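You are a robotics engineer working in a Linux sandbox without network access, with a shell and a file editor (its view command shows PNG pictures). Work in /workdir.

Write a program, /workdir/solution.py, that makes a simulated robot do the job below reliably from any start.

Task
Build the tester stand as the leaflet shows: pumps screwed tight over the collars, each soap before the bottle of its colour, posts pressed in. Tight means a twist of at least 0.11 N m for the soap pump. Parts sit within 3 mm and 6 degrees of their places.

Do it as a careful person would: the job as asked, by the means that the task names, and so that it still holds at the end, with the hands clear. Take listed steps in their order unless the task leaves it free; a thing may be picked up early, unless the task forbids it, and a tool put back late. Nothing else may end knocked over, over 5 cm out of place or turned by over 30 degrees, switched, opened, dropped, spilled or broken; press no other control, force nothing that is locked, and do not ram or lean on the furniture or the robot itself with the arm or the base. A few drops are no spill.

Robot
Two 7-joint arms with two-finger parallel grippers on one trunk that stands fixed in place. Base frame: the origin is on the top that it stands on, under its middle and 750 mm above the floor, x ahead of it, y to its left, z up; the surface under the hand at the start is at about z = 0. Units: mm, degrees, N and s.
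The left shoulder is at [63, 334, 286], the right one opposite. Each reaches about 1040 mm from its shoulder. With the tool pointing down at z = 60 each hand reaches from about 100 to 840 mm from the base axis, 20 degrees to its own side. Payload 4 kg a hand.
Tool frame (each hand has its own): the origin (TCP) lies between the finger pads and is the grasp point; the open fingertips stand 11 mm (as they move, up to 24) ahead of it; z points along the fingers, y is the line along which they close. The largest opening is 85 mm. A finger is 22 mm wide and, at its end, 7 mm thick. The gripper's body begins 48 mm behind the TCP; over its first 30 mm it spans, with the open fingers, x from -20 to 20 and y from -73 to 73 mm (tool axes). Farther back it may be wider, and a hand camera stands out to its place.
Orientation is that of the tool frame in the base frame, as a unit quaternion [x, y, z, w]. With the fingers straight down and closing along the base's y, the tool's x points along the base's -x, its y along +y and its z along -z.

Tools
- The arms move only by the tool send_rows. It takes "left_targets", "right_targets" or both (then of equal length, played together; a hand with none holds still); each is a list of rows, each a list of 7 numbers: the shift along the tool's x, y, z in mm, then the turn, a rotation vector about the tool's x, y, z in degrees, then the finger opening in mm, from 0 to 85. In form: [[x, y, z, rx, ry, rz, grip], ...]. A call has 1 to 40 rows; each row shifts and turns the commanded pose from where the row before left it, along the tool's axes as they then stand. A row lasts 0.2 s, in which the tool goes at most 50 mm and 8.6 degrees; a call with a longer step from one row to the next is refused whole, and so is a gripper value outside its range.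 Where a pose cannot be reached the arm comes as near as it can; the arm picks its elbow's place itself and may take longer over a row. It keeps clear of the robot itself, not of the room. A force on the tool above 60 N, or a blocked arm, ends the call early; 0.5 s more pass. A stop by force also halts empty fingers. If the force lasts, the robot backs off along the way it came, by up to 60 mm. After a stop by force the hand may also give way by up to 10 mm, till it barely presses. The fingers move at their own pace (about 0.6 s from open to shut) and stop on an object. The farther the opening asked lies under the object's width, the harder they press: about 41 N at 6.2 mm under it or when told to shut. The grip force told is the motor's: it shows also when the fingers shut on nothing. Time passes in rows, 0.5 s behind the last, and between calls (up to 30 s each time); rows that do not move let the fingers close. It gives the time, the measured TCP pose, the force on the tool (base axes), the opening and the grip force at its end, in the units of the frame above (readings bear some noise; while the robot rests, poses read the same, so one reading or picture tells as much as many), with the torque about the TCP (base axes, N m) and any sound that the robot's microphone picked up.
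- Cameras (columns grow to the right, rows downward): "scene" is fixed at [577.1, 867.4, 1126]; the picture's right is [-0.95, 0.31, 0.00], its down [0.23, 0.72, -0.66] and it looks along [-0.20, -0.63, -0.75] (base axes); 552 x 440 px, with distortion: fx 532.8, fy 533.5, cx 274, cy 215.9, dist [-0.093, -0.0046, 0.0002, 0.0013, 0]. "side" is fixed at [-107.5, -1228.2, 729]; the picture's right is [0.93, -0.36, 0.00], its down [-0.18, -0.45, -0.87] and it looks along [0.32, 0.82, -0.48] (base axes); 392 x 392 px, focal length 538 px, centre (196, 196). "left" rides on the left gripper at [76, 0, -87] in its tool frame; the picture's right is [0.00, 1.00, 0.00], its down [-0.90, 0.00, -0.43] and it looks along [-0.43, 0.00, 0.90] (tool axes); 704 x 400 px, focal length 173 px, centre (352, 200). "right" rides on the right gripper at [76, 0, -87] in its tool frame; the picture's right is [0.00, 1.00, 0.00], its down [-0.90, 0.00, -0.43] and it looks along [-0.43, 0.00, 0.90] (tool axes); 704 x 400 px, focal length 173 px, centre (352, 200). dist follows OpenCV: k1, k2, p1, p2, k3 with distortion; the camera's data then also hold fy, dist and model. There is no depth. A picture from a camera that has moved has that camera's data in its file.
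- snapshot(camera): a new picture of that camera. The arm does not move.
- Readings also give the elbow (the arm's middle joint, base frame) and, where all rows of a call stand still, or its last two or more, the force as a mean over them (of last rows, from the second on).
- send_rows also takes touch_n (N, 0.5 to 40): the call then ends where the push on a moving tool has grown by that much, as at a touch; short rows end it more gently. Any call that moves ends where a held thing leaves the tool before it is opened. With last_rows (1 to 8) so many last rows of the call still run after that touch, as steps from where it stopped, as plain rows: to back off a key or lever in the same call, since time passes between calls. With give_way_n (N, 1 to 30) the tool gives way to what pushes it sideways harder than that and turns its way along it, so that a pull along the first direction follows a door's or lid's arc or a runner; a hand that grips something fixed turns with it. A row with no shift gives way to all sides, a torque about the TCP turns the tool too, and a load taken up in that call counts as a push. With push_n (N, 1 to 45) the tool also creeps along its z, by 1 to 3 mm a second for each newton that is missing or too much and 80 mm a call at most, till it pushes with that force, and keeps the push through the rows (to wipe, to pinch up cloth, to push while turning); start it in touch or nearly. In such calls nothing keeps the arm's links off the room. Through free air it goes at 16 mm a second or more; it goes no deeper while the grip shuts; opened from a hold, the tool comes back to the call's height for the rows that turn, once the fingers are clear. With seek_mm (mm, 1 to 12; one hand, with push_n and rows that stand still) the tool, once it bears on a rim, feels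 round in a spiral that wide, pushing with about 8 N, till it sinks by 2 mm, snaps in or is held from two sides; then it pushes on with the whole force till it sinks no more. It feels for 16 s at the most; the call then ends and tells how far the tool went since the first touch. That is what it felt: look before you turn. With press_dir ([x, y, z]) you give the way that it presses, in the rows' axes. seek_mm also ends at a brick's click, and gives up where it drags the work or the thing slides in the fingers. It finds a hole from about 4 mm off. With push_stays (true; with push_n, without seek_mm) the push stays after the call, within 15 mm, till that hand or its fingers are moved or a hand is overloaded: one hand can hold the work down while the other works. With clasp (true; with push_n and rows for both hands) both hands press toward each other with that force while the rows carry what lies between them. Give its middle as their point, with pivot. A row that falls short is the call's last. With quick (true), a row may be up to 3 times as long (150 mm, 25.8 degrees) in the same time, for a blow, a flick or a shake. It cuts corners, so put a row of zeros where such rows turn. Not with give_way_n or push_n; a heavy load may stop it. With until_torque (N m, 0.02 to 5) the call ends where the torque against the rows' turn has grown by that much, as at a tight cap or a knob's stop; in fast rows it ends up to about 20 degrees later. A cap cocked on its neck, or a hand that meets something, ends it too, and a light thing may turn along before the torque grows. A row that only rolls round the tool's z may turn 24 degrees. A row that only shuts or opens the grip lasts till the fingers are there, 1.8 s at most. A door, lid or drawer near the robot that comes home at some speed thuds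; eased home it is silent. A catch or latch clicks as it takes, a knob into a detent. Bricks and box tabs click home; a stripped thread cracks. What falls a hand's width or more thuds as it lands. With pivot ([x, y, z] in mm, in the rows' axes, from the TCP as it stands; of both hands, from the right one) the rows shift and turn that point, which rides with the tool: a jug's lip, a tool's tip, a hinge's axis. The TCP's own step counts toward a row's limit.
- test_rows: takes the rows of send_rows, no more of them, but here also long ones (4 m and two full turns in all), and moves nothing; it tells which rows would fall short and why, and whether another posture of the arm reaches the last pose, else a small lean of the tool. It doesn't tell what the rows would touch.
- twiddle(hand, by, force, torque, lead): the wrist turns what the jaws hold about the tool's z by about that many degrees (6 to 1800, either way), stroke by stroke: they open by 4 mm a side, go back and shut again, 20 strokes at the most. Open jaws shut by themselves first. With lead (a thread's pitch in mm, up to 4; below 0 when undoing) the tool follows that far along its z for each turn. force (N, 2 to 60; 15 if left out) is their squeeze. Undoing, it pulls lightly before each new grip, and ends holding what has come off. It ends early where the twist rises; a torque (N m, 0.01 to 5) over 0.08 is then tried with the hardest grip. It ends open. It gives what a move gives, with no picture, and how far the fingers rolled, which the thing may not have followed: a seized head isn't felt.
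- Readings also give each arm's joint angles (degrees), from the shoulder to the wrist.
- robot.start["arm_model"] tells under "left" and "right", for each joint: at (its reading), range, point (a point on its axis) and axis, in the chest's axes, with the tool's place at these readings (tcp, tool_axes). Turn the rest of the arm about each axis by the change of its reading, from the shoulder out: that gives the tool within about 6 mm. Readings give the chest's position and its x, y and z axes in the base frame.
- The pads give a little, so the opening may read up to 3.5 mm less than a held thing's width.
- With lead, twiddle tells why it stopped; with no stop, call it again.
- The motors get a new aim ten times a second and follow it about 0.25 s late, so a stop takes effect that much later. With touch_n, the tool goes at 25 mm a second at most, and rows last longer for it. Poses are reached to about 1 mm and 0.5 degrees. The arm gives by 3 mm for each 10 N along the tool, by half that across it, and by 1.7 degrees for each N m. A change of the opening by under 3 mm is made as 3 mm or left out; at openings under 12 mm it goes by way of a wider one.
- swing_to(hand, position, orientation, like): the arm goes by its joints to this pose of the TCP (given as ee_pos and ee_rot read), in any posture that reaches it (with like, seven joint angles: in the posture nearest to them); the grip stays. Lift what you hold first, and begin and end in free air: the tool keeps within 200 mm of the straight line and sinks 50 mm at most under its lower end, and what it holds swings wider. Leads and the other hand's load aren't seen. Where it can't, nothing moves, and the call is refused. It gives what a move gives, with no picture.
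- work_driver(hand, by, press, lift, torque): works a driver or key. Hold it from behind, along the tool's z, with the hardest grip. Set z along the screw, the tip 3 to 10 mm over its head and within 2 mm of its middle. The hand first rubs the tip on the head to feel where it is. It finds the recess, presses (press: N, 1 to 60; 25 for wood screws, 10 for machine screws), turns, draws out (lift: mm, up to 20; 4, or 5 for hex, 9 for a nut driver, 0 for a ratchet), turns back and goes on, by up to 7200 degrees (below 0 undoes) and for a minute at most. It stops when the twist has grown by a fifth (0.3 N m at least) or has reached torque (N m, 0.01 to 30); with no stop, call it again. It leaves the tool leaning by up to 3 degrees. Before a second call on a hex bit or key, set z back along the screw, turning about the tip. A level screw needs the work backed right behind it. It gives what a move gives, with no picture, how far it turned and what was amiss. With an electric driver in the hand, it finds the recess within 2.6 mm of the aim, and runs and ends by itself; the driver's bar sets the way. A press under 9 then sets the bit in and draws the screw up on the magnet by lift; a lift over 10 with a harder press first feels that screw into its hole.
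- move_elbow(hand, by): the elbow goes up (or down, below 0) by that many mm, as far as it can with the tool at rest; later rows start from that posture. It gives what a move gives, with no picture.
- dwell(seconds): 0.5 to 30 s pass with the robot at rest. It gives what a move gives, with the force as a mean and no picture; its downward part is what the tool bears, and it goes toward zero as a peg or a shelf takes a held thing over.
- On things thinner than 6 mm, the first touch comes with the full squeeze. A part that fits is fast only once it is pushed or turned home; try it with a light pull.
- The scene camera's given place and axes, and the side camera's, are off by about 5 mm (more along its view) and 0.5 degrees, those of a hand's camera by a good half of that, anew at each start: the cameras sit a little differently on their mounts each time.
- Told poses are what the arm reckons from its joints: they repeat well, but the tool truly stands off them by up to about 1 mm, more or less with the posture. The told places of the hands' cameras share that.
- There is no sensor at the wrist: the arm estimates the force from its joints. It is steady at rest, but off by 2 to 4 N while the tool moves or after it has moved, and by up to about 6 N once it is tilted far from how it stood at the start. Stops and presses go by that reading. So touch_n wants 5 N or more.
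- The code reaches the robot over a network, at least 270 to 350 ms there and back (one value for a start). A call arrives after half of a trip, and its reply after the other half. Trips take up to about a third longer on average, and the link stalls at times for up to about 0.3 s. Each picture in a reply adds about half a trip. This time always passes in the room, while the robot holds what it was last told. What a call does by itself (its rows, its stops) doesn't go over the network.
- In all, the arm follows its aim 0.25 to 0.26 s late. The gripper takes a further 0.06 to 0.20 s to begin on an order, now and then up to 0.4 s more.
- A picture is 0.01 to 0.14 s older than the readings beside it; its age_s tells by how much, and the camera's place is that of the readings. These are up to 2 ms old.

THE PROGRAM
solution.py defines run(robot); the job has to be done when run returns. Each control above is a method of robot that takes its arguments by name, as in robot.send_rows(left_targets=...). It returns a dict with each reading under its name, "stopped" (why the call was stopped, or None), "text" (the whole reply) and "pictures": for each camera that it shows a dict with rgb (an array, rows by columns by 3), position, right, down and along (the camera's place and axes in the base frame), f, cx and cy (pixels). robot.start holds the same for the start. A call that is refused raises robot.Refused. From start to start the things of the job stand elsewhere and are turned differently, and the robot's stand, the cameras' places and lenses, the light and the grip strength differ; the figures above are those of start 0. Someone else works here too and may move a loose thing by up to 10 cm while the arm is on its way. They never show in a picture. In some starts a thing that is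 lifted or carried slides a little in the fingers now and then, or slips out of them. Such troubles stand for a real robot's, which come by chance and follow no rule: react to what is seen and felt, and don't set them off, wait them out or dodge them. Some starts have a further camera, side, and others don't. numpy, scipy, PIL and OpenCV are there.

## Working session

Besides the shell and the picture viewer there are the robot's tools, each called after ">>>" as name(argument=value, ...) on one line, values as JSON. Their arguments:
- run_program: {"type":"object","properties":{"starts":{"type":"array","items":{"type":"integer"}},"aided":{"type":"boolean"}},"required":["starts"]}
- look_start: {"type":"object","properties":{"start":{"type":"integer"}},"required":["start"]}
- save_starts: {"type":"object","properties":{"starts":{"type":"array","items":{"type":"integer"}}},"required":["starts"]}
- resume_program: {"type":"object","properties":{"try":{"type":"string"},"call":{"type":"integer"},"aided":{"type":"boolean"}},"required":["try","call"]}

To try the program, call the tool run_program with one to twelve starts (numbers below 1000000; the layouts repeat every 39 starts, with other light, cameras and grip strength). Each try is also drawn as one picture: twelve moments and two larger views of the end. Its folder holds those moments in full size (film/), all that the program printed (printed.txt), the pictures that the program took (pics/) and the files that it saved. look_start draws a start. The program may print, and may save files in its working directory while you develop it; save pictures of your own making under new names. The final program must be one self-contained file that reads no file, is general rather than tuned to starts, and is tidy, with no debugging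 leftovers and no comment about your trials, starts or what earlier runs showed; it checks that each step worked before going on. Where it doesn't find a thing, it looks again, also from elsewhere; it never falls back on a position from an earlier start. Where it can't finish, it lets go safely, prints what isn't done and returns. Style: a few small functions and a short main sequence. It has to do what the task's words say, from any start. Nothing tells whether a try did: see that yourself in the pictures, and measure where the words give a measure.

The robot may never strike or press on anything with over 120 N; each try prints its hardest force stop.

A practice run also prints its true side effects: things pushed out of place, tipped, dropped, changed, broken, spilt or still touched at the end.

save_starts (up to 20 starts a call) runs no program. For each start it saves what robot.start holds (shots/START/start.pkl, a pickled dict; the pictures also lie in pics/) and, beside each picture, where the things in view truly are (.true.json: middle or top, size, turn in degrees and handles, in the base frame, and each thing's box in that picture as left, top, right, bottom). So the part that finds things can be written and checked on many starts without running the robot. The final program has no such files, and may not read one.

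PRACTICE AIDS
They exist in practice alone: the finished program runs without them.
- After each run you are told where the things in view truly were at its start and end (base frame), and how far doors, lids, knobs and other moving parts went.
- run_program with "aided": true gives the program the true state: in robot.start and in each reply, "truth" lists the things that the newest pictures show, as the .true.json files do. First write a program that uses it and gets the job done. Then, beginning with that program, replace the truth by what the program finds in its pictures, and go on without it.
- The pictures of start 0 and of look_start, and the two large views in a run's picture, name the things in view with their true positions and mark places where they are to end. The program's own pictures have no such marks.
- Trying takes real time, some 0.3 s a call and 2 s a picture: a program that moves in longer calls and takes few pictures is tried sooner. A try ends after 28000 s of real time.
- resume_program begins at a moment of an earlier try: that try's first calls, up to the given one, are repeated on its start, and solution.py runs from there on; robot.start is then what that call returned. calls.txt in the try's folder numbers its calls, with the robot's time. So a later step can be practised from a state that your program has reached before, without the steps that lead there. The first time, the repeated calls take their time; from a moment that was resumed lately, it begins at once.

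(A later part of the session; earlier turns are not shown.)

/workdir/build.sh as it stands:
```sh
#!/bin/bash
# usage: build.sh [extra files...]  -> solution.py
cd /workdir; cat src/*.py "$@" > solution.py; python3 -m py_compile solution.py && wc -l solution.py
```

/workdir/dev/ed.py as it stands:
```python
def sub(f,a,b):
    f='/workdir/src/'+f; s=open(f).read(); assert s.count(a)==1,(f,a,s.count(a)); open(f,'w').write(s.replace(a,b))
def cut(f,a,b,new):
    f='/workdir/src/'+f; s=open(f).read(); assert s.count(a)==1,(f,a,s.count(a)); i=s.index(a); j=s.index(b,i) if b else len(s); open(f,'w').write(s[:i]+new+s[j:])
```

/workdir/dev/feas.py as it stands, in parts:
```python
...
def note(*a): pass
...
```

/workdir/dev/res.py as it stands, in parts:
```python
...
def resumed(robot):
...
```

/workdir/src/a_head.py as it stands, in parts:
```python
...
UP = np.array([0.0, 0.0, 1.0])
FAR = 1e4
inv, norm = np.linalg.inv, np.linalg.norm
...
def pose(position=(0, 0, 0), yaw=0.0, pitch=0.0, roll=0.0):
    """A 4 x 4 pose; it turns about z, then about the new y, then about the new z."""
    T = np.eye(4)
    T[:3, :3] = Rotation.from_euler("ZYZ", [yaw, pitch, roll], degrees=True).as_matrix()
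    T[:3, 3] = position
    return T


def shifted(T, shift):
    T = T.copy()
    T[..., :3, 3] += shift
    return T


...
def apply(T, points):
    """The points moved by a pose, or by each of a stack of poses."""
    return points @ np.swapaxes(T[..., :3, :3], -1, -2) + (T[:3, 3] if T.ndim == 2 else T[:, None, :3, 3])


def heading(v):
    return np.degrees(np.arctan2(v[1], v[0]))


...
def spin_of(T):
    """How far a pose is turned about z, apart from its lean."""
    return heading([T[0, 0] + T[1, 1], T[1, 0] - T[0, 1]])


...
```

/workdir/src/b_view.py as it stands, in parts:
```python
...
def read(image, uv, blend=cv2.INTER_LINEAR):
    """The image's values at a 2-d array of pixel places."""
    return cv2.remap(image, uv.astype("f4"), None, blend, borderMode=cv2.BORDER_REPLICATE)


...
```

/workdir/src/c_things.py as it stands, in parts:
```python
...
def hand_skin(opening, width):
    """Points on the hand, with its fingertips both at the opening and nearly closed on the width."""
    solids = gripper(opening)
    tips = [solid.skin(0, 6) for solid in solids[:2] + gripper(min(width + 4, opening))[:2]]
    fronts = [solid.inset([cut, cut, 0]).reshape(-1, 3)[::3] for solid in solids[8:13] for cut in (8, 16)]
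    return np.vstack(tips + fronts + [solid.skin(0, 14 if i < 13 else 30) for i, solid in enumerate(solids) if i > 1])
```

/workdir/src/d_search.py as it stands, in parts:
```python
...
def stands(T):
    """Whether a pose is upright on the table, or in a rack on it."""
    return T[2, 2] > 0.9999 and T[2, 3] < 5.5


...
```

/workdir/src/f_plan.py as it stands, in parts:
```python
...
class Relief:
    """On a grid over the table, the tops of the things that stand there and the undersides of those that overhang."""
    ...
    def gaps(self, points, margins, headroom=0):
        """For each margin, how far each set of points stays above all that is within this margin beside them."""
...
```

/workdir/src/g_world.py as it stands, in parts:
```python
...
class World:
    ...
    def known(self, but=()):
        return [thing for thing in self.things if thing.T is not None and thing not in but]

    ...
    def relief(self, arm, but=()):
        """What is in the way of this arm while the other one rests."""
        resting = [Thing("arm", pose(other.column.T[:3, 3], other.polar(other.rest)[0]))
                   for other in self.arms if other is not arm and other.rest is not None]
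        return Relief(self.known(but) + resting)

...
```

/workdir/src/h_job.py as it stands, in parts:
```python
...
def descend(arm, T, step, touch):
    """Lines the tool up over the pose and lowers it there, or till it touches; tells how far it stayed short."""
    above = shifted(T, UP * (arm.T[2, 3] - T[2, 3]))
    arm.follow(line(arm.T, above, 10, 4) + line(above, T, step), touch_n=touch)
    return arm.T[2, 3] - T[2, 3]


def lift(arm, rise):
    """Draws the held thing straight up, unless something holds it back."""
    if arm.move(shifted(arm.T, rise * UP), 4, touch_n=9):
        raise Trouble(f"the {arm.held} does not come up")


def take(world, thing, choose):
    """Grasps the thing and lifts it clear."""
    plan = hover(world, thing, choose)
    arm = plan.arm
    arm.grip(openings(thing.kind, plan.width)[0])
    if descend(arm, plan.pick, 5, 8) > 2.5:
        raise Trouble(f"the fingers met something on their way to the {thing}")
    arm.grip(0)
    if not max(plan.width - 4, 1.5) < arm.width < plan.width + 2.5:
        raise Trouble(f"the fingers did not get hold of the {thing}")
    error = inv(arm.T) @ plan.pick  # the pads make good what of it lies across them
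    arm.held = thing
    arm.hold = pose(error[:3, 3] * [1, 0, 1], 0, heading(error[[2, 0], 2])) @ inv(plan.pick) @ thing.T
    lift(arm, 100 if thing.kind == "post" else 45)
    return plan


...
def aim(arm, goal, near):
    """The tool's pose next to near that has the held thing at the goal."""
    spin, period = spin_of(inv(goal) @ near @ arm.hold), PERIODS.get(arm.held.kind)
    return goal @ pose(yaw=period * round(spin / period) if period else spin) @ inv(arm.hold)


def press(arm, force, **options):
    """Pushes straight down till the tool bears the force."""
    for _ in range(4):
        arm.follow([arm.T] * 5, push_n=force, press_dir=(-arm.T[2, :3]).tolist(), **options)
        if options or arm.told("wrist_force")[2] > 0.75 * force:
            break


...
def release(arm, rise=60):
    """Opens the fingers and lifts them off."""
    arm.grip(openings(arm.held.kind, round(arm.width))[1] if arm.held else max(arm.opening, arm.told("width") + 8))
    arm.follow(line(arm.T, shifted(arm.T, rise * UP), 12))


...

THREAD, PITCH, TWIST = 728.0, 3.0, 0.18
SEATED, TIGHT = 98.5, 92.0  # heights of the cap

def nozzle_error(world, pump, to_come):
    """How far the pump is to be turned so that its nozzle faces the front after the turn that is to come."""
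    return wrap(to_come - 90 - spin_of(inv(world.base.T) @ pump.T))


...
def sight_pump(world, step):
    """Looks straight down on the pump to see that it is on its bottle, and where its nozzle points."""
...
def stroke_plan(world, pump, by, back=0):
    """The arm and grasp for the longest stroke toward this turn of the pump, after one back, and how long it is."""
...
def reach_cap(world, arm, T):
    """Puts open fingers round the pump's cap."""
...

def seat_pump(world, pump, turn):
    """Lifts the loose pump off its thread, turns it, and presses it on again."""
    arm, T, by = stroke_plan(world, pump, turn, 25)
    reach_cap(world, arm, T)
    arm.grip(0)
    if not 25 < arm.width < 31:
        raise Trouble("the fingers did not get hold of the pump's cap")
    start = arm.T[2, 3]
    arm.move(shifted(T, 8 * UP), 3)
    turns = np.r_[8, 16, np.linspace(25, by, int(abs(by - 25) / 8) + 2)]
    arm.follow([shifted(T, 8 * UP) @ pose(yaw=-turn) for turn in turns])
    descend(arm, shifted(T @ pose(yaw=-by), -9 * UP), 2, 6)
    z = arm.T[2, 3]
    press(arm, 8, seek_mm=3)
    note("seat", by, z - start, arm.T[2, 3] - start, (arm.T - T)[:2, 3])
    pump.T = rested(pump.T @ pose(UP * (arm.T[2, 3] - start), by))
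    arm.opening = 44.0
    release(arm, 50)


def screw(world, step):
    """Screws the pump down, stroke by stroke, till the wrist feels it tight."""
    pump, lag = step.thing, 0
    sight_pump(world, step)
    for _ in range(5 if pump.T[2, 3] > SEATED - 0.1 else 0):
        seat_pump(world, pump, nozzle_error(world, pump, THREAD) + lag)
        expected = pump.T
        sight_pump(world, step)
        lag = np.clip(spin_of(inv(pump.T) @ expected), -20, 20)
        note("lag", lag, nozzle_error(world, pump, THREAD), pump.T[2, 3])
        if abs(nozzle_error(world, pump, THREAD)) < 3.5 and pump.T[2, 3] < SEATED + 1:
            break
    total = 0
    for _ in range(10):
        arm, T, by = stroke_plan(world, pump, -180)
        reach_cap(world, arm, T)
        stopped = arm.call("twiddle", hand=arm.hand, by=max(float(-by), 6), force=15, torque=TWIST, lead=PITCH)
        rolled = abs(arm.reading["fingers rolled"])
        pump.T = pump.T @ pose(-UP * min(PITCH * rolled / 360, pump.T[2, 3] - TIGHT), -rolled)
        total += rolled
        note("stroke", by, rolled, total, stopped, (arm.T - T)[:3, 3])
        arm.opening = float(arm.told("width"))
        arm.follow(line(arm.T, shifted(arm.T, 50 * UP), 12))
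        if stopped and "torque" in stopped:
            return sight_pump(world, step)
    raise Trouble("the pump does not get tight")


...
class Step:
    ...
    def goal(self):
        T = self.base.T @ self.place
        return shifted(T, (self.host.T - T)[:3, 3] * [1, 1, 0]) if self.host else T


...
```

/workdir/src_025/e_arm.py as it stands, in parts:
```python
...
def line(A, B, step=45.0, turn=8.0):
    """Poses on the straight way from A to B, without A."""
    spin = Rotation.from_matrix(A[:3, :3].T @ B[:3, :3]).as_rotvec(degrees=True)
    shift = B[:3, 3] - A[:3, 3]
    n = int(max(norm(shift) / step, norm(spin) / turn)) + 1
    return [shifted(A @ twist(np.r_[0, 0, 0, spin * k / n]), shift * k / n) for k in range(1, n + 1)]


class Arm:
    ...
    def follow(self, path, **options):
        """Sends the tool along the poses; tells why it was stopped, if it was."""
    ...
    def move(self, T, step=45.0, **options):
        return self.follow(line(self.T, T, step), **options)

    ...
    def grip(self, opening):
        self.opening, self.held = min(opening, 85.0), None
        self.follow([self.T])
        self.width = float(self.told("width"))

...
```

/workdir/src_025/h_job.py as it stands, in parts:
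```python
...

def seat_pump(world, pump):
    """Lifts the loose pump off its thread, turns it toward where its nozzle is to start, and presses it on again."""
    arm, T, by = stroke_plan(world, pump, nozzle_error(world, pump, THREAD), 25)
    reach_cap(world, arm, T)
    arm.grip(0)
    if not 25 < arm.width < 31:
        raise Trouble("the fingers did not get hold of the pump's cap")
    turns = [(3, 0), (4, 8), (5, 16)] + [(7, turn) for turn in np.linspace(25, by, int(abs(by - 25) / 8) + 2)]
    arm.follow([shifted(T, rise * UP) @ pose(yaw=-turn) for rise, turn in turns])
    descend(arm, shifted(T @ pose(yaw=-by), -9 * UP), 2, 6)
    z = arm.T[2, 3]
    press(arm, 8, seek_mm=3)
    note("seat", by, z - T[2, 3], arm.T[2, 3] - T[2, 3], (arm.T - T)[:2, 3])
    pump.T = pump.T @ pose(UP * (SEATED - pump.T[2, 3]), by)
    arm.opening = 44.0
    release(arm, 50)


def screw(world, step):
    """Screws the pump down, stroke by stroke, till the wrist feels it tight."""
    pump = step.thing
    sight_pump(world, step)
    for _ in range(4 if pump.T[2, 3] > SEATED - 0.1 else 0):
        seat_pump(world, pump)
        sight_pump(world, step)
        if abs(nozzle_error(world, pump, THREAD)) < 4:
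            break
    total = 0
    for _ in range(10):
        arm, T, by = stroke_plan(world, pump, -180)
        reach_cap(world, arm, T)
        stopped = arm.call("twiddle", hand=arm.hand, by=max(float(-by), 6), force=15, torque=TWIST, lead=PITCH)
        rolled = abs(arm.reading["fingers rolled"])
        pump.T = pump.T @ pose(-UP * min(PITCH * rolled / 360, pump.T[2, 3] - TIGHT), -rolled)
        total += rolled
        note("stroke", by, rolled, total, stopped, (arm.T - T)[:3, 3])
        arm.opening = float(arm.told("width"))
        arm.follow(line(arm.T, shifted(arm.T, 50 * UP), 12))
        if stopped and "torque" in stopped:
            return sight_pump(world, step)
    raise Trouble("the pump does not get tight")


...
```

>>> resume_program(try="028_start3", call=149)

```text
start 3: the program ran to its end; ended at 555 s after 65 calls; force stops 0; side effects: none; picture: runs/029_start3/film.png
truly, at the start (base frame, mm): tester stand base middle [397.0, -350.0, 18.0], turned -93.0 degrees; ginger tester bottle middle [153.0, 4.0, 46.0], turned -84.0 degrees; tester collar middle [121.0, -124.0, 5.0], turned -9.0 degrees; soap dish middle [223.0, -310.0, 9.0], turned 141.0 degrees; round ginger soap middle [402.0, -723.0, 11.0], turned 172.0 degrees; lotus tester bottle middle [649.0, -106.0, 46.0], turned 75.0 degrees; tester collar middle [217.0, 92.0, 5.0], turned -14.0 degrees; soap dish middle [169.0, -738.0, 9.0], turned 94.0 degrees; round lotus soap middle [128.0, -608.0, 11.0], turned 137.0 degrees; seaweed tester bottle middle [375.0, -116.0, 46.0], turned 16.0 degrees; tester collar middle [271.0, -118.0, 5.0], turned 104.0 degrees; soap dish middle [387.0, -618.0, 9.0], turned 169.0 degrees; round seaweed soap middle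 [170.0, -427.0, 11.0], turned 122.0 degrees; scent strip holder middle [279.0, -581.0, 37.0], turned -173.0 degrees; hand care sign middle [504.0, -663.0, 36.0], turned -90.0 degrees; soap pump middle [556.0, 154.0, 12.0], turned 2.0 degrees
truly, at the end (base frame, mm): tester stand base middle [397.0, -350.0, 18.0], turned -93.0 degrees; ginger tester bottle middle [422.0, -245.0, 58.0], turned 178.0 degrees; tester collar middle [413.0, -388.0, 87.0], turned -74.0 degrees; soap dish middle [223.0, -310.0, 9.0], turned 141.0 degrees; round ginger soap middle [402.0, -723.0, 11.0], turned 172.0 degrees; lotus tester bottle middle [417.0, -317.0, 58.0], turned -3.0 degrees; tester collar middle [423.0, -245.0, 87.0], turned -1.0 degrees; soap dish middle [169.0, -738.0, 9.0], turned 94.0 degrees; round lotus soap middle [128.0, -608.0, 11.0], turned 137.0 degrees; seaweed tester bottle middle [413.0, -389.0, 58.0], turned -3.0 degrees; tester collar middle [418.0, -317.0, 87.0], turned 71.0 degrees; soap dish middle [387.0, -618.0, 9.0], turned 169.0 degrees; round seaweed soap middle [170.0, -427.0, 11.0], turned 122.0 degrees; scent strip holder middle [279.0, -581.0, 37.0], turned -173.0 degrees; hand care sign middle [504.0, -663.0, 36.0], turned -90.0 degrees; soap pump middle [556.0, 154.0, 12.0], turned 2.0 degrees
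3] M [0.12, 0.44, 0.04]  
== pressed nozzle -62.8
grip [421.7 -245.7 125.9 yaw 24.2 lean 0.4] w 28.8 F [2.5 0.  0.2] M [0.01, 0.54, -0.11]  
 z0 t3 [421.5 -245.8 125.9 yaw 26.2 lean 0.4] w 28.8 F [ 1.5 -0.2  1.1] M [0.02, 0.44, -0.33]  
 z0 t6 [421.5 -245.8 125.9 yaw 30.4 lean 0.4] w 28.8 F [ 1.1 -0.4  1.1] M [0.08, 0.27, -0.08]  
 z0 t9 [421.6 -245.8 125.9 yaw 33.2 lean 0.4] w 28.8 F [0.7 0.2 1.9] M [0.04, 0.19, -0.06]  
 z0 t12 [421.5 -245.9 125.9 yaw 36.4 lean 0.4] w 28.3 F [ 0.3 -0.5  2.1] M [0.14, 0.2, -0.18]  
 z0 t15 [422.2 -245.4 125.8 yaw 39.3 lean 0.3] w 28.8 F [-0.2 -0.8  2.1] M [0.09, 0.24, -0.21]  
 z0 t20 [422.4 -245.2 125.8 yaw 44.0 lean 0.4] w 28.8 F [2.4 2.  1.5] M [0.12, 0.14, -0.29]  
 z0 t25 [421.1 -246.3 126.0 yaw 49.4 lean 0.4] w 28.8 F [1.8 1.4 1.3] M [-0.09, 0.05, -0.36]  
== 25 ccw, no lift, after press nozzle -61.6
grip [422.0 -244.9 126.6 yaw 25.2 lean 0.3] w 28.8 F [ 1.1 -0.4  1.2] M [-0.01, 0.35, 0.03]  
 z1 t0 [422.0 -244.7 127.1 yaw 25.2 lean 0.3] w 28.8 F [ 1.  -0.4  1.2] M [-0.01, 0.32, 0.03]  
 z2 t0 [422.0 -245.1 128.3 yaw 25.2 lean 0.3] w 28.8 F [ 0.8 -0.1  1.3] M [-0.03, 0.31, 0.04]  
 z3 t0 [421.9 -245.1 130.0 yaw 25.2 lean 0.3] w 28.8 F [ 0.6 -0.2 -0.1] M [0.02, 0.25, 0.03]  
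 z3 t3 [421.6 -245.2 129.7 yaw 28.0 lean 0.3] w 28.8 F [ 0.2 -2.   0.6] M [0.07, 0.28, -0.08]  
 z3 t6 [422.7 -243.9 129.5 yaw 31.2 lean 0.1] w 28.8 F [ 0.5 -1.2  0.8] M [-0.14, 0.2, -0.06]  
 z4 t6 [421.9 -244.6 129.7 yaw 31.5 lean 0.6] w 28.8 F [ 0.2  0.3 -1. ] M [-0.1, 0.23, -0.1]  
 z4 t9 [421.7 -245.5 132.4 yaw 34.3 lean 0.6] w 28.3 F [0.6 1.2 0. ] M [-0.04, 0.33, 0.04]  
 z5 t9 [422.7 -244.7 131.4 yaw 34.2 lean 0.2] w 28.3 F [0.6 0.6 0.8] M [-0.07, 0.28, 0.08]  
 z5 t12 [421.6 -245.2 130.9 yaw 37.1 lean 0.7] w 28.3 F [ 1.4  0.7 -0.4] M [-0.02, 0.41, 0.03]  
 z6 t12 [422.0 -244.8 133.2 yaw 37.1 lean 0.2] w 28.3 F [ 0.4 -0.3  0.5] M [0.05, 0.31, -0.06]  
 z6 t15 [422.2 -244.8 131.7 yaw 40.2 lean 0.2] w 28.3 F [0.8 0.1 0.7] M [0.05, 0.31, -0.02]  
 z7 t15 [421.6 -244.9 134.1 yaw 40.3 lean 0.7] w 28.3 F [0.4 0.  0.8] M [-0.03, 0.2, -0.02]  
 z7 t20 [421.9 -244.8 134.0 yaw 44.9 lean 0.2] w 28.3 F [0.8 0.6 0.9] M [-0.18, 0.1, 0.07]  
 z7 t25 [422.4 -244.9 132.7 yaw 50.2 lean 0.7] w 28.3 F [0.1 0.1 0.9] M [-0.04, 0.05, 0.15]  
 z3 t25 [421.9 -245.3 130.3 yaw 50.2 lean 0.3] w 28.3 F [ 0.5 -0.1  1.1] M [0.07, 0.13, 0.14]  
 z0 t25 [422.0 -244.3 126.8 yaw 50.2 lean 0.1] w 28.3 F [ 1.5 -0.4  1.4] M [0.2, 0.35, 0.08]  
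== 25 ccw with lift nozzle -45.7
```

```bash
cd /workdir; head -16 runs/029_start3/printed.txt | cut -c1-170
```

```text
above seat [423.1 -231.3 125.0 yaw 86.9 lean 54.7] w 28.8 F [-0.6 -1.6  1.1] M [0.28, 0.07, -0.17]  
== dropped nozzle -66.3
grip [421.6 -244.9 127.1 yaw 20.5 lean 0.2] w 28.8 F [1.9 1.6 1.9] M [-0.24, 0.43, 0.08]  
 z0 t5 [421.4 -245.3 127.1 yaw 25.1 lean 0.2] w 28.8 F [2.1 0.7 1.6] M [-0.09, 0.51, -0.04]  
 z0 t10 [421.3 -245.4 127.2 yaw 30.7 lean 0.2] w 28.8 F [ 1.6 -1.8  0.5] M [0.13, 0.37, -0.12]  
 z0 t15 [421.9 -244.4 127.2 yaw 35.6 lean 0.4] w 28.3 F [ 3.  -1.4  1.1] M [0.32, 0.58, -0.05]  
 z0 t20 [421.7 -245.1 127.2 yaw 39.9 lean 0.4] w 28.8 F [ 2.9 -1.6  2.2] M [0.27, 0.34, -0.15]  
 z0 t25 [421.1 -245.6 127.0 yaw 45.5 lean 0.4] w 28.8 F [ 2.2 -2.2  2.3] M [-0.06, 0.24, -0.12]  
 z0 t30 [421.4 -245.3 127.0 yaw 50.6 lean 0.3] w 28.8 F [ 1.9 -0.4  1.9] M [-0.38, 0.29, -0.2]  
== 30 ccw, no lift, no press nozzle -61.5
grip [422.1 -245.0 127.6 yaw 25.5 lean 0.2] w 28.8 F [0.  0.9 0.9] M [-0.14, 0.13, 0.13]  
pressed [422.7 -246.3 126.6 yaw 26.3 lean 0.3] w 28.8 F [ 0.   4.2 10.3] M [0.12, 0.44, 0.04]  
== pressed nozzle -62.8
grip [421.7 -245.7 125.9 yaw 24.2 lean 0.4] w 28.8 F [2.5 0.  0.2] M [0.01, 0.54, -0.11]  
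 z0 t3 [421.5 -245.8 125.9 yaw 26.2 lean 0.4] w 28.8 F [ 1.5 -0.2  1.1] M [0.02, 0.44, -0.33]  
 z0 t6 [421.5 -245.8 125.9 yaw 30.4 lean 0.4] w 28.8 F [ 1.1 -0.4  1.1] M [0.08, 0.27, -0.08]  
```

```bash
cd /workdir; cat > dev/x3.py <<'E'
def run(robot):
    w,steps=resumed(robot); arm=w.active; step=steps[6]; pump=arm.held
    T=aim(arm,step.goal(),arm.T); descend(arm,shifted(T,-4*UP),3,6); release(arm)
    pump.T=step.goal(); pump.placed=True; step.thing=pump
    sight_pump(w,step)
    V={'A':[(0,6),(0,6),(2,6),(4,6),(6,6),(8,6)],
       'B':[(0,8),(0,10),(0,10),(2,10),(4,10),(6,10),(8,10)],
       'C':[(0,6),(1,8),(2,10),(3,12),(4,14),(6,16),(8,18)],
       'D':[(0,8),(0,10),(0,10),(8,10),(8,10)],
       'old':[(3,0),(4,8),(5,16),(7,25)]}
    for rep in range(3):
      for name,turns in V.items():
        a,T,by=stroke_plan(w,pump,40); reach_cap(w,a,T); a.grip(0); before=pump.T
        a.follow([shifted(T,z*UP)@pose(yaw=-t) for z,t in turns]+[shifted(T,8*UP)@pose(yaw=-t) for t in np.linspace(turns[-1][1],by,5)])
        descend(a,shifted(T@pose(yaw=-by),-9*UP),2,6); z=a.T[2,3]-T[2,3]; press(a,8,seek_mm=3); z2=a.T[2,3]-T[2,3]
        pump.T=pump.T@pose(yaw=by); a.opening=44.; release(a,50); B=w.base.T
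        sight_pump(w,step)
        print(name,a.hand[0],'by',by,'lag',round(by-spin_of(inv(before)@pump.T),1),'z',round(z,1),round(z2,1),'base',(w.base.T-B)[:2,3])
E
python3 dev/res.py 028s3 149 dev/x3.py
```

```text
1737 solution.py
state of 149
```

>>> resume_program(try="028_start3", call=149)

```text
start 3: the program ran to its end; ended at 1025 s after 156 calls; force stops 0; side effects: none; picture: runs/030_start3/film.png
truly, at the start (base frame, mm): tester stand base middle [397.0, -350.0, 18.0], turned -93.0 degrees; ginger tester bottle middle [153.0, 4.0, 46.0], turned -84.0 degrees; tester collar middle [121.0, -124.0, 5.0], turned -9.0 degrees; soap dish middle [223.0, -310.0, 9.0], turned 141.0 degrees; round ginger soap middle [402.0, -723.0, 11.0], turned 172.0 degrees; lotus tester bottle middle [649.0, -106.0, 46.0], turned 75.0 degrees; tester collar middle [217.0, 92.0, 5.0], turned -14.0 degrees; soap dish middle [169.0, -738.0, 9.0], turned 94.0 degrees; round lotus soap middle [128.0, -608.0, 11.0], turned 137.0 degrees; seaweed tester bottle middle [375.0, -116.0, 46.0], turned 16.0 degrees; tester collar middle [271.0, -118.0, 5.0], turned 104.0 degrees; soap dish middle [387.0, -618.0, 9.0], turned 169.0 degrees; round seaweed soap middle [170.0, -427.0, 11.0], turned 122.0 degrees; scent strip holder middle [279.0, -581.0, 37.0], turned -173.0 degrees; hand care sign middle [504.0, -663.0, 36.0], turned -90.0 degrees; soap pump middle [556.0, 154.0, 12.0], turned 2.0 degrees
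truly, at the end (base frame, mm): tester stand base middle [397.0, -350.0, 18.0], turned -93.0 degrees; ginger tester bottle middle [422.0, -245.0, 58.0], turned 178.0 degrees; tester collar middle [413.0, -388.0, 87.0], turned -74.0 degrees; soap dish middle [223.0, -310.0, 9.0], turned 141.0 degrees; round ginger soap middle [402.0, -723.0, 11.0], turned 172.0 degrees; lotus tester bottle middle [417.0, -317.0, 58.0], turned -3.0 degrees; tester collar middle [423.0, -245.0, 87.0], turned 1.0 degrees; soap dish middle [169.0, -738.0, 9.0], turned 94.0 degrees; round lotus soap middle [128.0, -608.0, 11.0], turned 137.0 degrees; seaweed tester bottle middle [413.0, -389.0, 58.0], turned -3.0 degrees; tester collar middle [418.0, -317.0, 87.0], turned 71.0 degrees; soap dish middle [387.0, -618.0, 9.0], turned 169.0 degrees; round seaweed soap middle [170.0, -427.0, 11.0], turned 122.0 degrees; scent strip holder middle [279.0, -581.0, 37.0], turned -173.0 degrees; hand care sign middle [504.0, -663.0, 36.0], turned -90.0 degrees; soap pump middle [556.0, 154.0, 12.0], turned 2.0 degrees
A l by 40.0 lag 3.2 z -0.5 -1.5 base [0.3 0.1]
B l by 40.0 lag 38.9 z 0.8 -0.0 base [-0.1  0. ]
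C l by 40.0 lag 13.1 z 0.5 -0.5 base [-0.1 -0.3]
D l by 40.0 lag 40.0 z 0.1 -1.4 base [ 0.3 -0.2]
old l by 40.0 lag 16.5 z 1.1 0.2 base [0.2 0.1]
A l by 40.0 lag 40.2 z 1.5 0.6 base [-0.4 -0.4]
B l by 40.0 lag 14.8 z 0.5 -0.3 base [0.  0.4]
C l by 40.0 lag 15.6 z -0.2 -0.0 base [-0.1  0.1]
D l by 40.0 lag 39.2 z 0.6 -0.9 base [0.2 0. ]
old l by 40.0 lag 19.5 z 1.1 0.1 base [-0.1 -0.1]
A l by 40.0 lag 41.0 z 2.6 1.1 base [ 0.  -0.1]
B l by 40.0 lag 37.8 z 2.2 0.6 base [-0.2  0.1]
C l by 40.0 lag 15.4 z 0.5 -0.4 base [-0.1 -0.3]
D l by 40.0 lag 39.3 z 0.7 -0.9 base [0.3 0.3]
old l by 40.0 lag 18.3 z 1.0 -0.2 base [-0.2  0.1]
```

```bash
cd /workdir
cat > /tmp/e1.py <<'E'
exec(open('/workdir/dev/ed.py').read())
f='/workdir/src/h_job.py'
sub(f,'THREAD, PITCH, TWIST = 728.0, 3.0, 0.18\n','THREAD, PITCH, TWIST = 729.0, 3.0, 0.18\nUNDO, SLIP = 24.0, 14.5  # the turn that takes a pump off its thread, and how far the fingers slip in it\n')
sub(f,'''def seat_pump(world, pump, turn):
    """Lifts the loose pump off its thread, turns it, and presses it on again."""
    arm, T, by = stroke_plan(world, pump, turn, 25)
''','''def seat_pump(world, pump):
    """Winds the loose pump off its thread, turns it to where its nozzle is to start, and presses it on again."""
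    arm, T, by = stroke_plan(world, pump, nozzle_error(world, pump, THREAD) + SLIP, UNDO)
''')
sub(f,'''    arm.move(shifted(T, 8 * UP), 3)
    turns = np.r_[8, 16, np.linspace(25, by, int(abs(by - 25) / 8) + 2)]
    arm.follow([shifted(T, 8 * UP) @ pose(yaw=-turn) for turn in turns])
''','''    turns = np.r_[np.arange(6, UNDO, 2), np.linspace(UNDO, by, int(abs(by - UNDO) / 8) + 2)]
    arm.follow([shifted(T, min(rise, 9) * UP) @ pose(yaw=-turn) for rise, turn in enumerate(turns)])
''')
sub(f,"pose(UP * (arm.T[2, 3] - start), by))","pose(UP * (arm.T[2, 3] - start), by - SLIP))")
cut(f,"    pump, lag = step.thing, 0\n","        if abs(nozzle_error","""    pump = step.thing
    sight_pump(world, step)
    for _ in range(4 if pump.T[2, 3] > SEATED - 0.1 else 0):
        seat_pump(world, pump)
        sight_pump(world, step)
""")
sub(f,'''def take(world, thing, choose):''','''def draw_out(world, arm):
    """Draws a thing that lay partly under the leaflet or the rack out to the side."""
    thing, roofs = arm.held, Relief([other for other in world.known() if other.kind in ("leaflet", "rack")])
    points = apply(thing.T, thing.skin)
    under = roofs.gaps(points[:, None], [0])[0] < -25
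    if stands(thing.T) or not under.any():
        return
    away = heading(arm.T[:3, 3] - points[under].mean(0)) + np.array([0, -20, 20, -40, 40])
    lengths = np.arange(0, 120, 5)
    shifts = np.array([np.outer(lengths, pose(yaw=turn)[:3, 0]) + 4 * UP for turn in away])[:, :, None]
    hand = apply(arm.T, hand_skin(round(arm.width), round(arm.width)))
    free = np.cumprod(world.relief(arm, [thing]).gaps(hand + shifts, [0])[0] > -2, axis=1)
    left = (roofs.gaps((points + shifts)[..., None, :], [6])[0] < -25).sum(-1)
    cost = np.where(free, left, FAR) + lengths / 200 + np.arange(5)[:, None] / 20
    note("draw out", under.sum(), cost.min(), shifts.reshape(-1, 3)[cost.argmin()])
    arm.follow(line(arm.T, shifted(arm.T, 4 * UP)) + line(shifted(arm.T, 4 * UP), shifted(arm.T, shifts.reshape(-1, 3)[cost.argmin()]), 5), touch_n=9)


def take(world, thing, choose):''')
sub(f,'''    lift(arm, 100 if thing.kind == "post" else 45)''','''    draw_out(world, arm)
    lift(arm, 100 if thing.kind == "post" else 45)''')
E
python3 /tmp/e1.py; sed -n '/^def screw/,/total = 0/p' src/h_job.py; cat src/d_search.py | head -60; dev/lg.sh 028_start10 62 100 200 | grep -v " look$"
```

```text
def screw(world, step):
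    """Screws the pump down, stroke by stroke, till the wrist feels it tight."""
    pump, lag = step.thing, 0
    sight_pump(world, step)
    for _ in range(5 if pump.T[2, 3] > SEATED - 0.1 else 0):
        seat_pump(world, pump, nozzle_error(world, pump, THREAD) + lag)
        expected = pump.T
        sight_pump(world, step)
        lag = np.clip(spin_of(inv(pump.T) @ expected), -20, 20)
        note("lag", lag, nozzle_error(world, pump, THREAD), pump.T[2, 3])
        if abs(nozzle_error(world, pump, THREAD)) < 3.5 and pump.T[2, 3] < SEATED + 1:
            break
    total = 0


# ---------------------------------------------------------------- searching for things

RANDOM = np.random.default_rng(0)


def support(points, colour, covers):
    """For a 2-d array of points, the share of the views that show the colour there."""
    votes, total = 0.0, 0.03
    for view, cover in covers.items():
        uv, depth = view.project(points)
        weight = 9e4 / ((points - view.T[:3, 3]) ** 2).sum(-1)
        weight *= (depth > 20) & (read(cover, uv, cv2.INTER_NEAREST) < points[..., 2] + 1)
        votes, total = votes + weight * read(view.likeness(colour), uv), total + weight
    return votes / total


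def contrast(thing, poses, covers):
    """For a stack of poses, how much more the thing's colour shows inside it than around it."""
    shares = support(apply(poses, np.vstack([thing.inner, thing.outer])), thing.colour, covers)
    return shares[:, :len(thing.inner)].mean(1) - 0.8 * shares[:, len(thing.inner):].mean(1)


def peaks(thing, covers, area, height, count):
    """The places at this height in the area (a grid of 4 mm) where the thing's colour stands out most."""
    field = support(area + height * UP, thing.colour, covers).astype("f4")
    width = np.clip(np.ptp(thing.solids[0].corners, axis=0)[:2].mean() / 2, 12, 100) / 4
    blob = cv2.GaussianBlur(field, (0, 0), 0.6 * width) - 0.9 * cv2.GaussianBlur(field, (0, 0), 1.8 * width)
    top = (blob == cv2.dilate(blob, np.ones((9, 9)))) & (blob > max(0.03, 0.35 * blob.max()))
    return (area + height * UP)[top][np.argsort(-blob[top])[:count]]


def climb(thing, covers, rest, free):
    """Tries poses about a first guess, ever closer to the best ones.

    free tells how far they may differ in x, y, z, in the turn about the thing's own axis, in pitch and in yaw.
    """
    pivot = pose(apply(rest, thing.solids[0].centre), heading(rest[:3, 1]) - 90)
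    x = RANDOM.uniform(-1, 1, (160, 6)) * free
    for share in np.geomspace(0.6, 0.05, 8):
        moves = twist(x * [0, 0, 0, 0, 0, 1]) @ twist(x * [1, 1, 1, 0, 1, 0])
        poses = pivot @ moves @ inv(pivot) @ rest @ twist(x[:, 3:4] * [0, 0, 0, 0, 0, 1])
        score = contrast(thing, poses, covers)
        x = np.tile(x[np.argsort(-score)[:5]], (10, 1))
        x[5:] += RANDOM.normal(size=(45, 6)) * RANDOM.integers(2, size=(45, 6)) * np.minimum(free, 70) * share
    return poses[score.argmax()], score.max()


def nearest(covers, point, count=5):
    """Of the views that have the point in sight, the nearest ones."""
    def order(view):
        uv, depth = view.project(point[None, None])
        hidden = depth[0, 0] < 20 or read(covers[view], uv)[0, 0] > point[2] + 1
        return norm(view.T[:3, 3] - point) + 500 * hidden
    return {view: covers[view] for view in sorted(covers, key=order)[:count]}


RESTS = {  # how things may rest: the height of their origin, their pitch and roll, and how free height and pitch are
    "pump": [(14.4, 90, 0, 2, 8), (45, 60, 0, 25, 25), (86, 0, 0, 2, 8)],
#62 t193 find yellow bottle 0.63 [694.3 552.8 0.0 yaw -44.9] moved 1.91 2
#62 t193 plan yellow bottle [694.3 552.8 0.0 yaw -44.9] ERR [-0.7 -0.2 0. ] tilt 0 0.50 left [690.9 556.2 69.4 yaw 135.1 lean 20.0] [452.6 184.6 81.4 yaw 0.1 lean 20.0] 40
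 63 t196 l [690.8 555.4 153.5 yaw 135.1 lean 20.1] w85.1 F[-1. -0.6 -0.3] q3 49 q7 -82 
#64 t196 find yellow bottle 0.48 [694.6 552.9 0.0 yaw -44.8] moved 0.31 2
#64 t196 plan yellow bottle [694.5 552.9 0.0 yaw -44.9] ERR [-0.5 -0.1 0. ] tilt 0 0.50 left [691.0 556.3 69.4 yaw 135.1 lean 20.0] [452.6 184.6 81.4 yaw 0.1 lean 20.0] 40
 65 t199 l [691.2 556.2 153.6 yaw 135.1 lean 20.0] w50.4 F[-0.6 -0.9 -0.6] q3 49 q7 -82 
 66 t203 l T8 [691.4 555.9 68.8 yaw 135.1 lean 20.0] w50.4 F[-0.8 -2. 0.7] q3 47 q7 -76 
 67 t205 l [691.3 556.0 68.7 yaw 135.1 lean 20.0] w40.0 F[-0.9 -2. 0.8] q3 47 q7 -76 
 68 t209 l T9 [691.2 554.9 112.4 yaw 135.1 lean 20.0] w40.0 F[-1.5 -1.3 -1.2] q3 48 q7 -79 
 69 t211 l move_ {'by': 38.91046212341257} [691.5 555.5 113.2 yaw 135.1 lean 20.0] w40.0 F[-1.4 -2.1 -0.9] q3 21 q7 -88 
 70 t214 l [638.2 381.3 210.1 yaw 87.3 lean 14.6] w0.0 F[ 0.2 -0.4 -0.1] q3 14 q7 -65 heard: thud | stopped in row 12 (left hand): the held thing left the tool; the commanded pose is now the measured 
#70 t214 TROUBLE yellow bottle at [-106, 19] the yellow bottle slipped out of the fingers 
 71 t216 l [638.6 381.2 210.0 yaw 87.3 lean 14.6] w7.9 F[-0.3 -0.2 -0.2] q3 14 q7 -65 
 72 t218 l [638.2 381.3 260.2 yaw 87.3 lean 14.6] w7.9 F[-0.5 -1.8 -0.1] q3 15 q7 -68 
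 73 t223 l [564.8 477.3 235.6 yaw 16.3] w85.1 F[ 0. -1.4 -1. ] q3 4 q7 2 
 75 t226 l [442.9 371.4 234.4 yaw 6.1] w85.1 F[ 0.4 -0.6 -0.4] q3 0 q7 0 
 77 t229 l [564.1 372.5 233.6 yaw 5.0] w85.1 F[-0.6 -0.7 -0.1] q3 0 q7 0 
 79 t232 l [611.1 373.1 233.5 yaw 4.2] w85.1 F[-1.2 -0.9 -0.3] q3 0 q7 0 
 81 t234 l [563.1 268.4 233.4 yaw -6.9] w85.1 F[-0.9 -2.2 -0.7] q3 -3 q7 -2 
#82 t234 find post 0.30 [499.1 348.1 4.0 yaw 96.2] moved 1.63 2
#82 t234 find post 0.26 [501.1 301.6 4.0 yaw 86.8] moved 2.01 2
#82 t234 find yellow bottle 0.55 [691.5 436.4 20.4 yaw 69.6 lean 90.3] moved None 5
#82 t234 find post 0.29 [499.0 348.0 4.0 yaw 97.6] moved 0.15 2
#82 t234 find post 0.26 [501.2 301.6 4.0 yaw 86.4] moved 0.02 2
#82 t234 find yellow bottle 0.55 [691.5 436.5 20.2 yaw 69.6 lean 90.3] moved 0.18 2
#82 t234 STEP yellow bottle at [-106, 19] [691.5 436.5 20.2 yaw 69.6 lean 90.3] [inf] inf None
 83 t246 l [569.1 567.6 231.3 yaw 25.0] w85.1 F[-1.5 -0.9 -0.6] q3 7 q7 4 
 85 t249 l [586.4 504.6 232.5 yaw 18.2] w85.1 F[-1.7 -0.8 -0.7] q3 5 q7 2 
 87 t252 l [513.7 459.0 233.6 yaw 16.0] w85.1 F[-0.1 -1.2 -0.3] q3 4 q7 2 
 89 t254 l [604.6 461.5 232.5 yaw 13.7] w85.1 F[-1.2 -0.5 -0.1] q3 4 q7 2 
 91 t257 l [582.3 399.3 232.7 yaw 7.7] w85.1 F[-0.8 -1.5 -0.4] q3 2 q7 1 
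#92 t257 find yellow bottle 0.45 [691.1 436.4 21.2 yaw 69.5 lean 90.2] moved 1.06 2
#92 t257 find yellow bottle 0.45 [691.1 436.4 21.2 yaw 69.5 lean 90.2] moved 0.02 2
#92 t257 TROUBLE yellow bottle at [-106, 19] no hand gets at the yellow bottle 
 93 t259 l [582.4 399.4 233.0 yaw 7.7] w85.1 F[-1. -1.6 -0.6] q3 2 q7 1 
 94 t260 l [582.8 399.0 261.0 yaw 7.7] w85.1 F[-0.1 -1.2 -1.4] q3 2 q7 1 
#94 t260 STEP yellow bottle at [-106, 19] [691.1 436.4 21.2 yaw 69.5 lean 90.2] [inf] inf None
 95 t270 l [568.5 567.9 240.6 yaw 24.7] w85.1 F[-0.3 -1.2 -0.3] q3 7 q7 3 
 97 t272 l [585.6 504.9 237.1 yaw 18.4] w85.1 F[-0.5 -1.2 -1.5] q3 5 q7 2 
 99 t276 l [514.5 458.2 235.6 yaw 15.8] w85.1 F[-1.3 -0.7 -1.8] q3 4 q7 2 Traceback (most recent call last):
  File "/tmp/e1.py", line 3, in <module>
    sub(f,'THREAD, PITCH, TWIST = 728.0, 3.0, 0.18\n','THREAD, PITCH, TWIST = 729.0, 3.0, 0.18\nUNDO, SLIP = 24.0, 14.5  # the turn that takes a pump off its thread, and how far the fingers slip in it\n')
    ~~~^^^^^^^^^^^^^^^^^^^^^^^^^^^^^^^^^^^^^^^^^^^^^^^^^^^^^^^^^^^^^^^^^^^^^^^^^^^^^^^^^^^^^^^^^^^^^^^^^^^^^^^^^^^^^^^^^^^^^^^^^^^^^^^^^^^^^^^^^^^^^^^^^^^^^^^^^^^^^^^^^^^^^^^^^^^^^^^^^^^^^^^^^^^^^^^^^^^^^
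  File "<string>", line 2, in sub
FileNotFoundError: [Errno 2] No such file or directory: '/workdir/src//workdir/src/h_job.py'
```

```bash
cd /workdir; cat dev/ed.py; sed -i "s#f='/workdir/src/h_job.py'#f='h_job.py'#" /tmp/e1.py; python3 /tmp/e1.py; sed -n '/^def seat_pump/,/total = 0/p' src/h_job.py; sed -n 58,95p src/d_search.py; cat dev/feas.py dev/spot.py
```

```text
def sub(f,a,b):
    f='/workdir/src/'+f; s=open(f).read(); assert s.count(a)==1,(f,a,s.count(a)); open(f,'w').write(s.replace(a,b))
def cut(f,a,b,new):
    f='/workdir/src/'+f; s=open(f).read(); assert s.count(a)==1,(f,a,s.count(a)); i=s.index(a); j=s.index(b,i) if b else len(s); open(f,'w').write(s[:i]+new+s[j:])
def seat_pump(world, pump):
    """Winds the loose pump off its thread, turns it to where its nozzle is to start, and presses it on again."""
    arm, T, by = stroke_plan(world, pump, nozzle_error(world, pump, THREAD) + SLIP, UNDO)
    reach_cap(world, arm, T)
    arm.grip(0)
    if not 25 < arm.width < 31:
        raise Trouble("the fingers did not get hold of the pump's cap")
    start = arm.T[2, 3]
    turns = np.r_[np.arange(6, UNDO, 2), np.linspace(UNDO, by, int(abs(by - UNDO) / 8) + 2)]
    arm.follow([shifted(T, min(rise, 9) * UP) @ pose(yaw=-turn) for rise, turn in enumerate(turns)])
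    descend(arm, shifted(T @ pose(yaw=-by), -9 * UP), 2, 6)
    z = arm.T[2, 3]
    press(arm, 8, seek_mm=3)
    note("seat", by, z - start, arm.T[2, 3] - start, (arm.T - T)[:2, 3])
    pump.T = rested(pump.T @ pose(UP * (arm.T[2, 3] - start), by - SLIP))
    arm.opening = 44.0
    release(arm, 50)


def screw(world, step):
    """Screws the pump down, stroke by stroke, till the wrist feels it tight."""
    pump = step.thing
    sight_pump(world, step)
    for _ in range(4 if pump.T[2, 3] > SEATED - 0.1 else 0):
        seat_pump(world, pump)
        sight_pump(world, step)
        if abs(nozzle_error(world, pump, THREAD)) < 3.5 and pump.T[2, 3] < SEATED + 1:
            break
    total = 0

RESTS = {  # how things may rest: the height of their origin, their pitch and roll, and how free height and pitch are
    "pump": [(14.4, 90, 0, 2, 8), (45, 60, 0, 25, 25), (86, 0, 0, 2, 8)],
    "post": [(4, 0, 0, 0, 0)], "sign": [(5, 0, 0, 0, 0)],
}
FALLEN = {  # how they may also rest after a fall
    "bottle": [(20, 90, 0, 4, 8)], "holder": [(20, 90, 0, 4, 8)], "soap": [(19.5, 90, 0, 2, 4)],
    "post": [(11, 90, 0, 4, 6), (8, 90, 90, 4, 6)], "collar": [(5, 0, 0, 5, 25)], "dish": [(6, 0, 0, 6, 25)],
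}


def stands(T):
    """Whether a pose is upright on the table, or in a rack on it."""
    return T[2, 2] > 0.9999 and T[2, 3] < 5.5


def guesses(thing, covers, area, count=8):
    """Rough poses for the thing in the area."""
    found, slack = [], min(4 + thing.radius ** 2 / 500, 45)
    rests = RESTS.get(thing.kind, [(0, 0, 0, 0, 0)]) + FALLEN.get(thing.kind, []) * (thing.last is not None)
    for height, pitch, roll, rise, lean in rests:
        rest = pose(height * UP, 0, pitch, roll)
        anchor = apply(rest, thing.solids[0].centre)
        for point in peaks(thing, covers, area, anchor[2], count):
            uneven = point[2] > anchor[2] + 1
            free = [slack, slack, rise + 8 * uneven, 180 * (thing.kind == "pump"), lean + 15 * uneven, 180]
            found.append(climb(thing, nearest(covers, point), shifted(rest, point - anchor), free))
    found.sort(key=lambda f: -f[1])
    return [T for T, score in found[:count] if score > 0.5 * found[0][1]]


def judge(thing, T, covers):
    """Fits the thing from a rough pose; gives the merit of the fit, from 0 to 1, and the pose."""
    thing = Thing(thing.kind, T, thing.colour)
    near, free = nearest(covers, thing.centre), not stands(T)
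    match = refine(thing, near, [4, 4, 4 * free, 5 * free, 5 * free, 6], (8, 5, 3, 2, 2))
    share = 0.45 if thing.kind == "post" and free else 1  # the rack leaves no more than this of a post in sight
    return share * match * max(contrast(thing, thing.T[None], near)[0], 0), thing.T
# feas.py run|wN ... : the job's decisions without motion
exec(open('/workdir/dev/lib.py').read())
def note(*a): pass
def old_world(s):
    w=World(Stub(s)); L=pickle.load(open(f'/workdir/dev/w{s}.pkl','rb'))
    for k,T,c in L:
        if k=='wall': w.table=w.wall.T=T
        elif k not in('column','mast'): next(t for t in w.things if t.kind==k and t.T is None and (t.colour==c or k in COLOURS)).T=T
    for a in w.arms: a.rest=a.from_polar([heading(w.table[:,0])+a.side*75,400,340,0,0,0])
    return w
def take(world,thing,choose):
    p=choose()
    if p.cost==np.inf: raise Trouble(f'no hand gets at {thing} {brief(thing.T)}')
    hold=inv(p.pick)@thing.T; h=apply(inv(hold),np.array([0,0,fingertip(p.width)]))[2]
    if p.cost>float(os.environ.get('C',4.5)): OUT.append(f"{thing}@{thing.T[0,3]:.0f},{thing.T[1,3]:.0f} {p.cost:.1f}{p.arm.hand[0]} w{p.width:.0f} h{h:.0f} lean{180-lean_of(p.pick):.0f} roll{np.degrees(np.arcsin(abs(p.pick[2,1]))):.0f} put{180-lean_of(p.put):.0f}"+(' relay' if p.goal[2,3]<15 and thing.kind=='pump' else ''))
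    world.active=p.arm; p.arm.held=None; global HELD; HELD=thing
    for a in world.arms: a.T=a.rest
    p.arm.T=shifted(p.put,60*UP); return p
def insert(*a): return True
def release(*a): pass
def lay_down(world,arm,goals): HELD.T=goals[0]
def confirm(world,arm,thing,step): thing.T=step.goal()
def screw(world,step): stroke_plan(world,step.thing,-180)
def search(*a): pass
def review(*a): pass
def recover(world): raise KeyboardInterrupt
for run in sys.argv[1:]:
    w=old_world(int(run[1:])) if run[0]=='w' else world_of(run.replace('s','_start'))
    for a in w.arms: a.T=a.rest
    OUT=[]; steps=leaflet_steps(w.base); t=time.process_time()
    try: build(w,steps)
    except KeyboardInterrupt: pass
    print(run,'cpu',round(time.process_time()-t),'left',len([s for s in steps if not s.done]),' | '.join(OUT),flush=True)
# spot.py run:x,y ... : survey views nearest to the spot, with the model
exec(open('/workdir/dev/lib.py').read())
ims=[]
for item in sys.argv[1:]:
    run,xy=item.split(':'); run=run.replace('s','_start'); c=np.r_[list(map(float,xy.split(','))),15]
    w=world_of(run); tr=trace(run)[:10]
    sts=sorted(tr,key=lambda s:norm(apply(s['arms'][HANDS.index(s['hand'])]['T'],CAMERA)[:2]-c[:2]))[:2]
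    for st in sts:
        v=view_of(run,st,w); v.name=run+':'+v.name
        ims.append(wire(v,bodies([t for t in w.known() if t.kind in('pump','carton','rack','flag')]),S=3.5,crop=440,centre=c,gamma=.7))
tile(ims,4,'/workdir/view/a.png')
```

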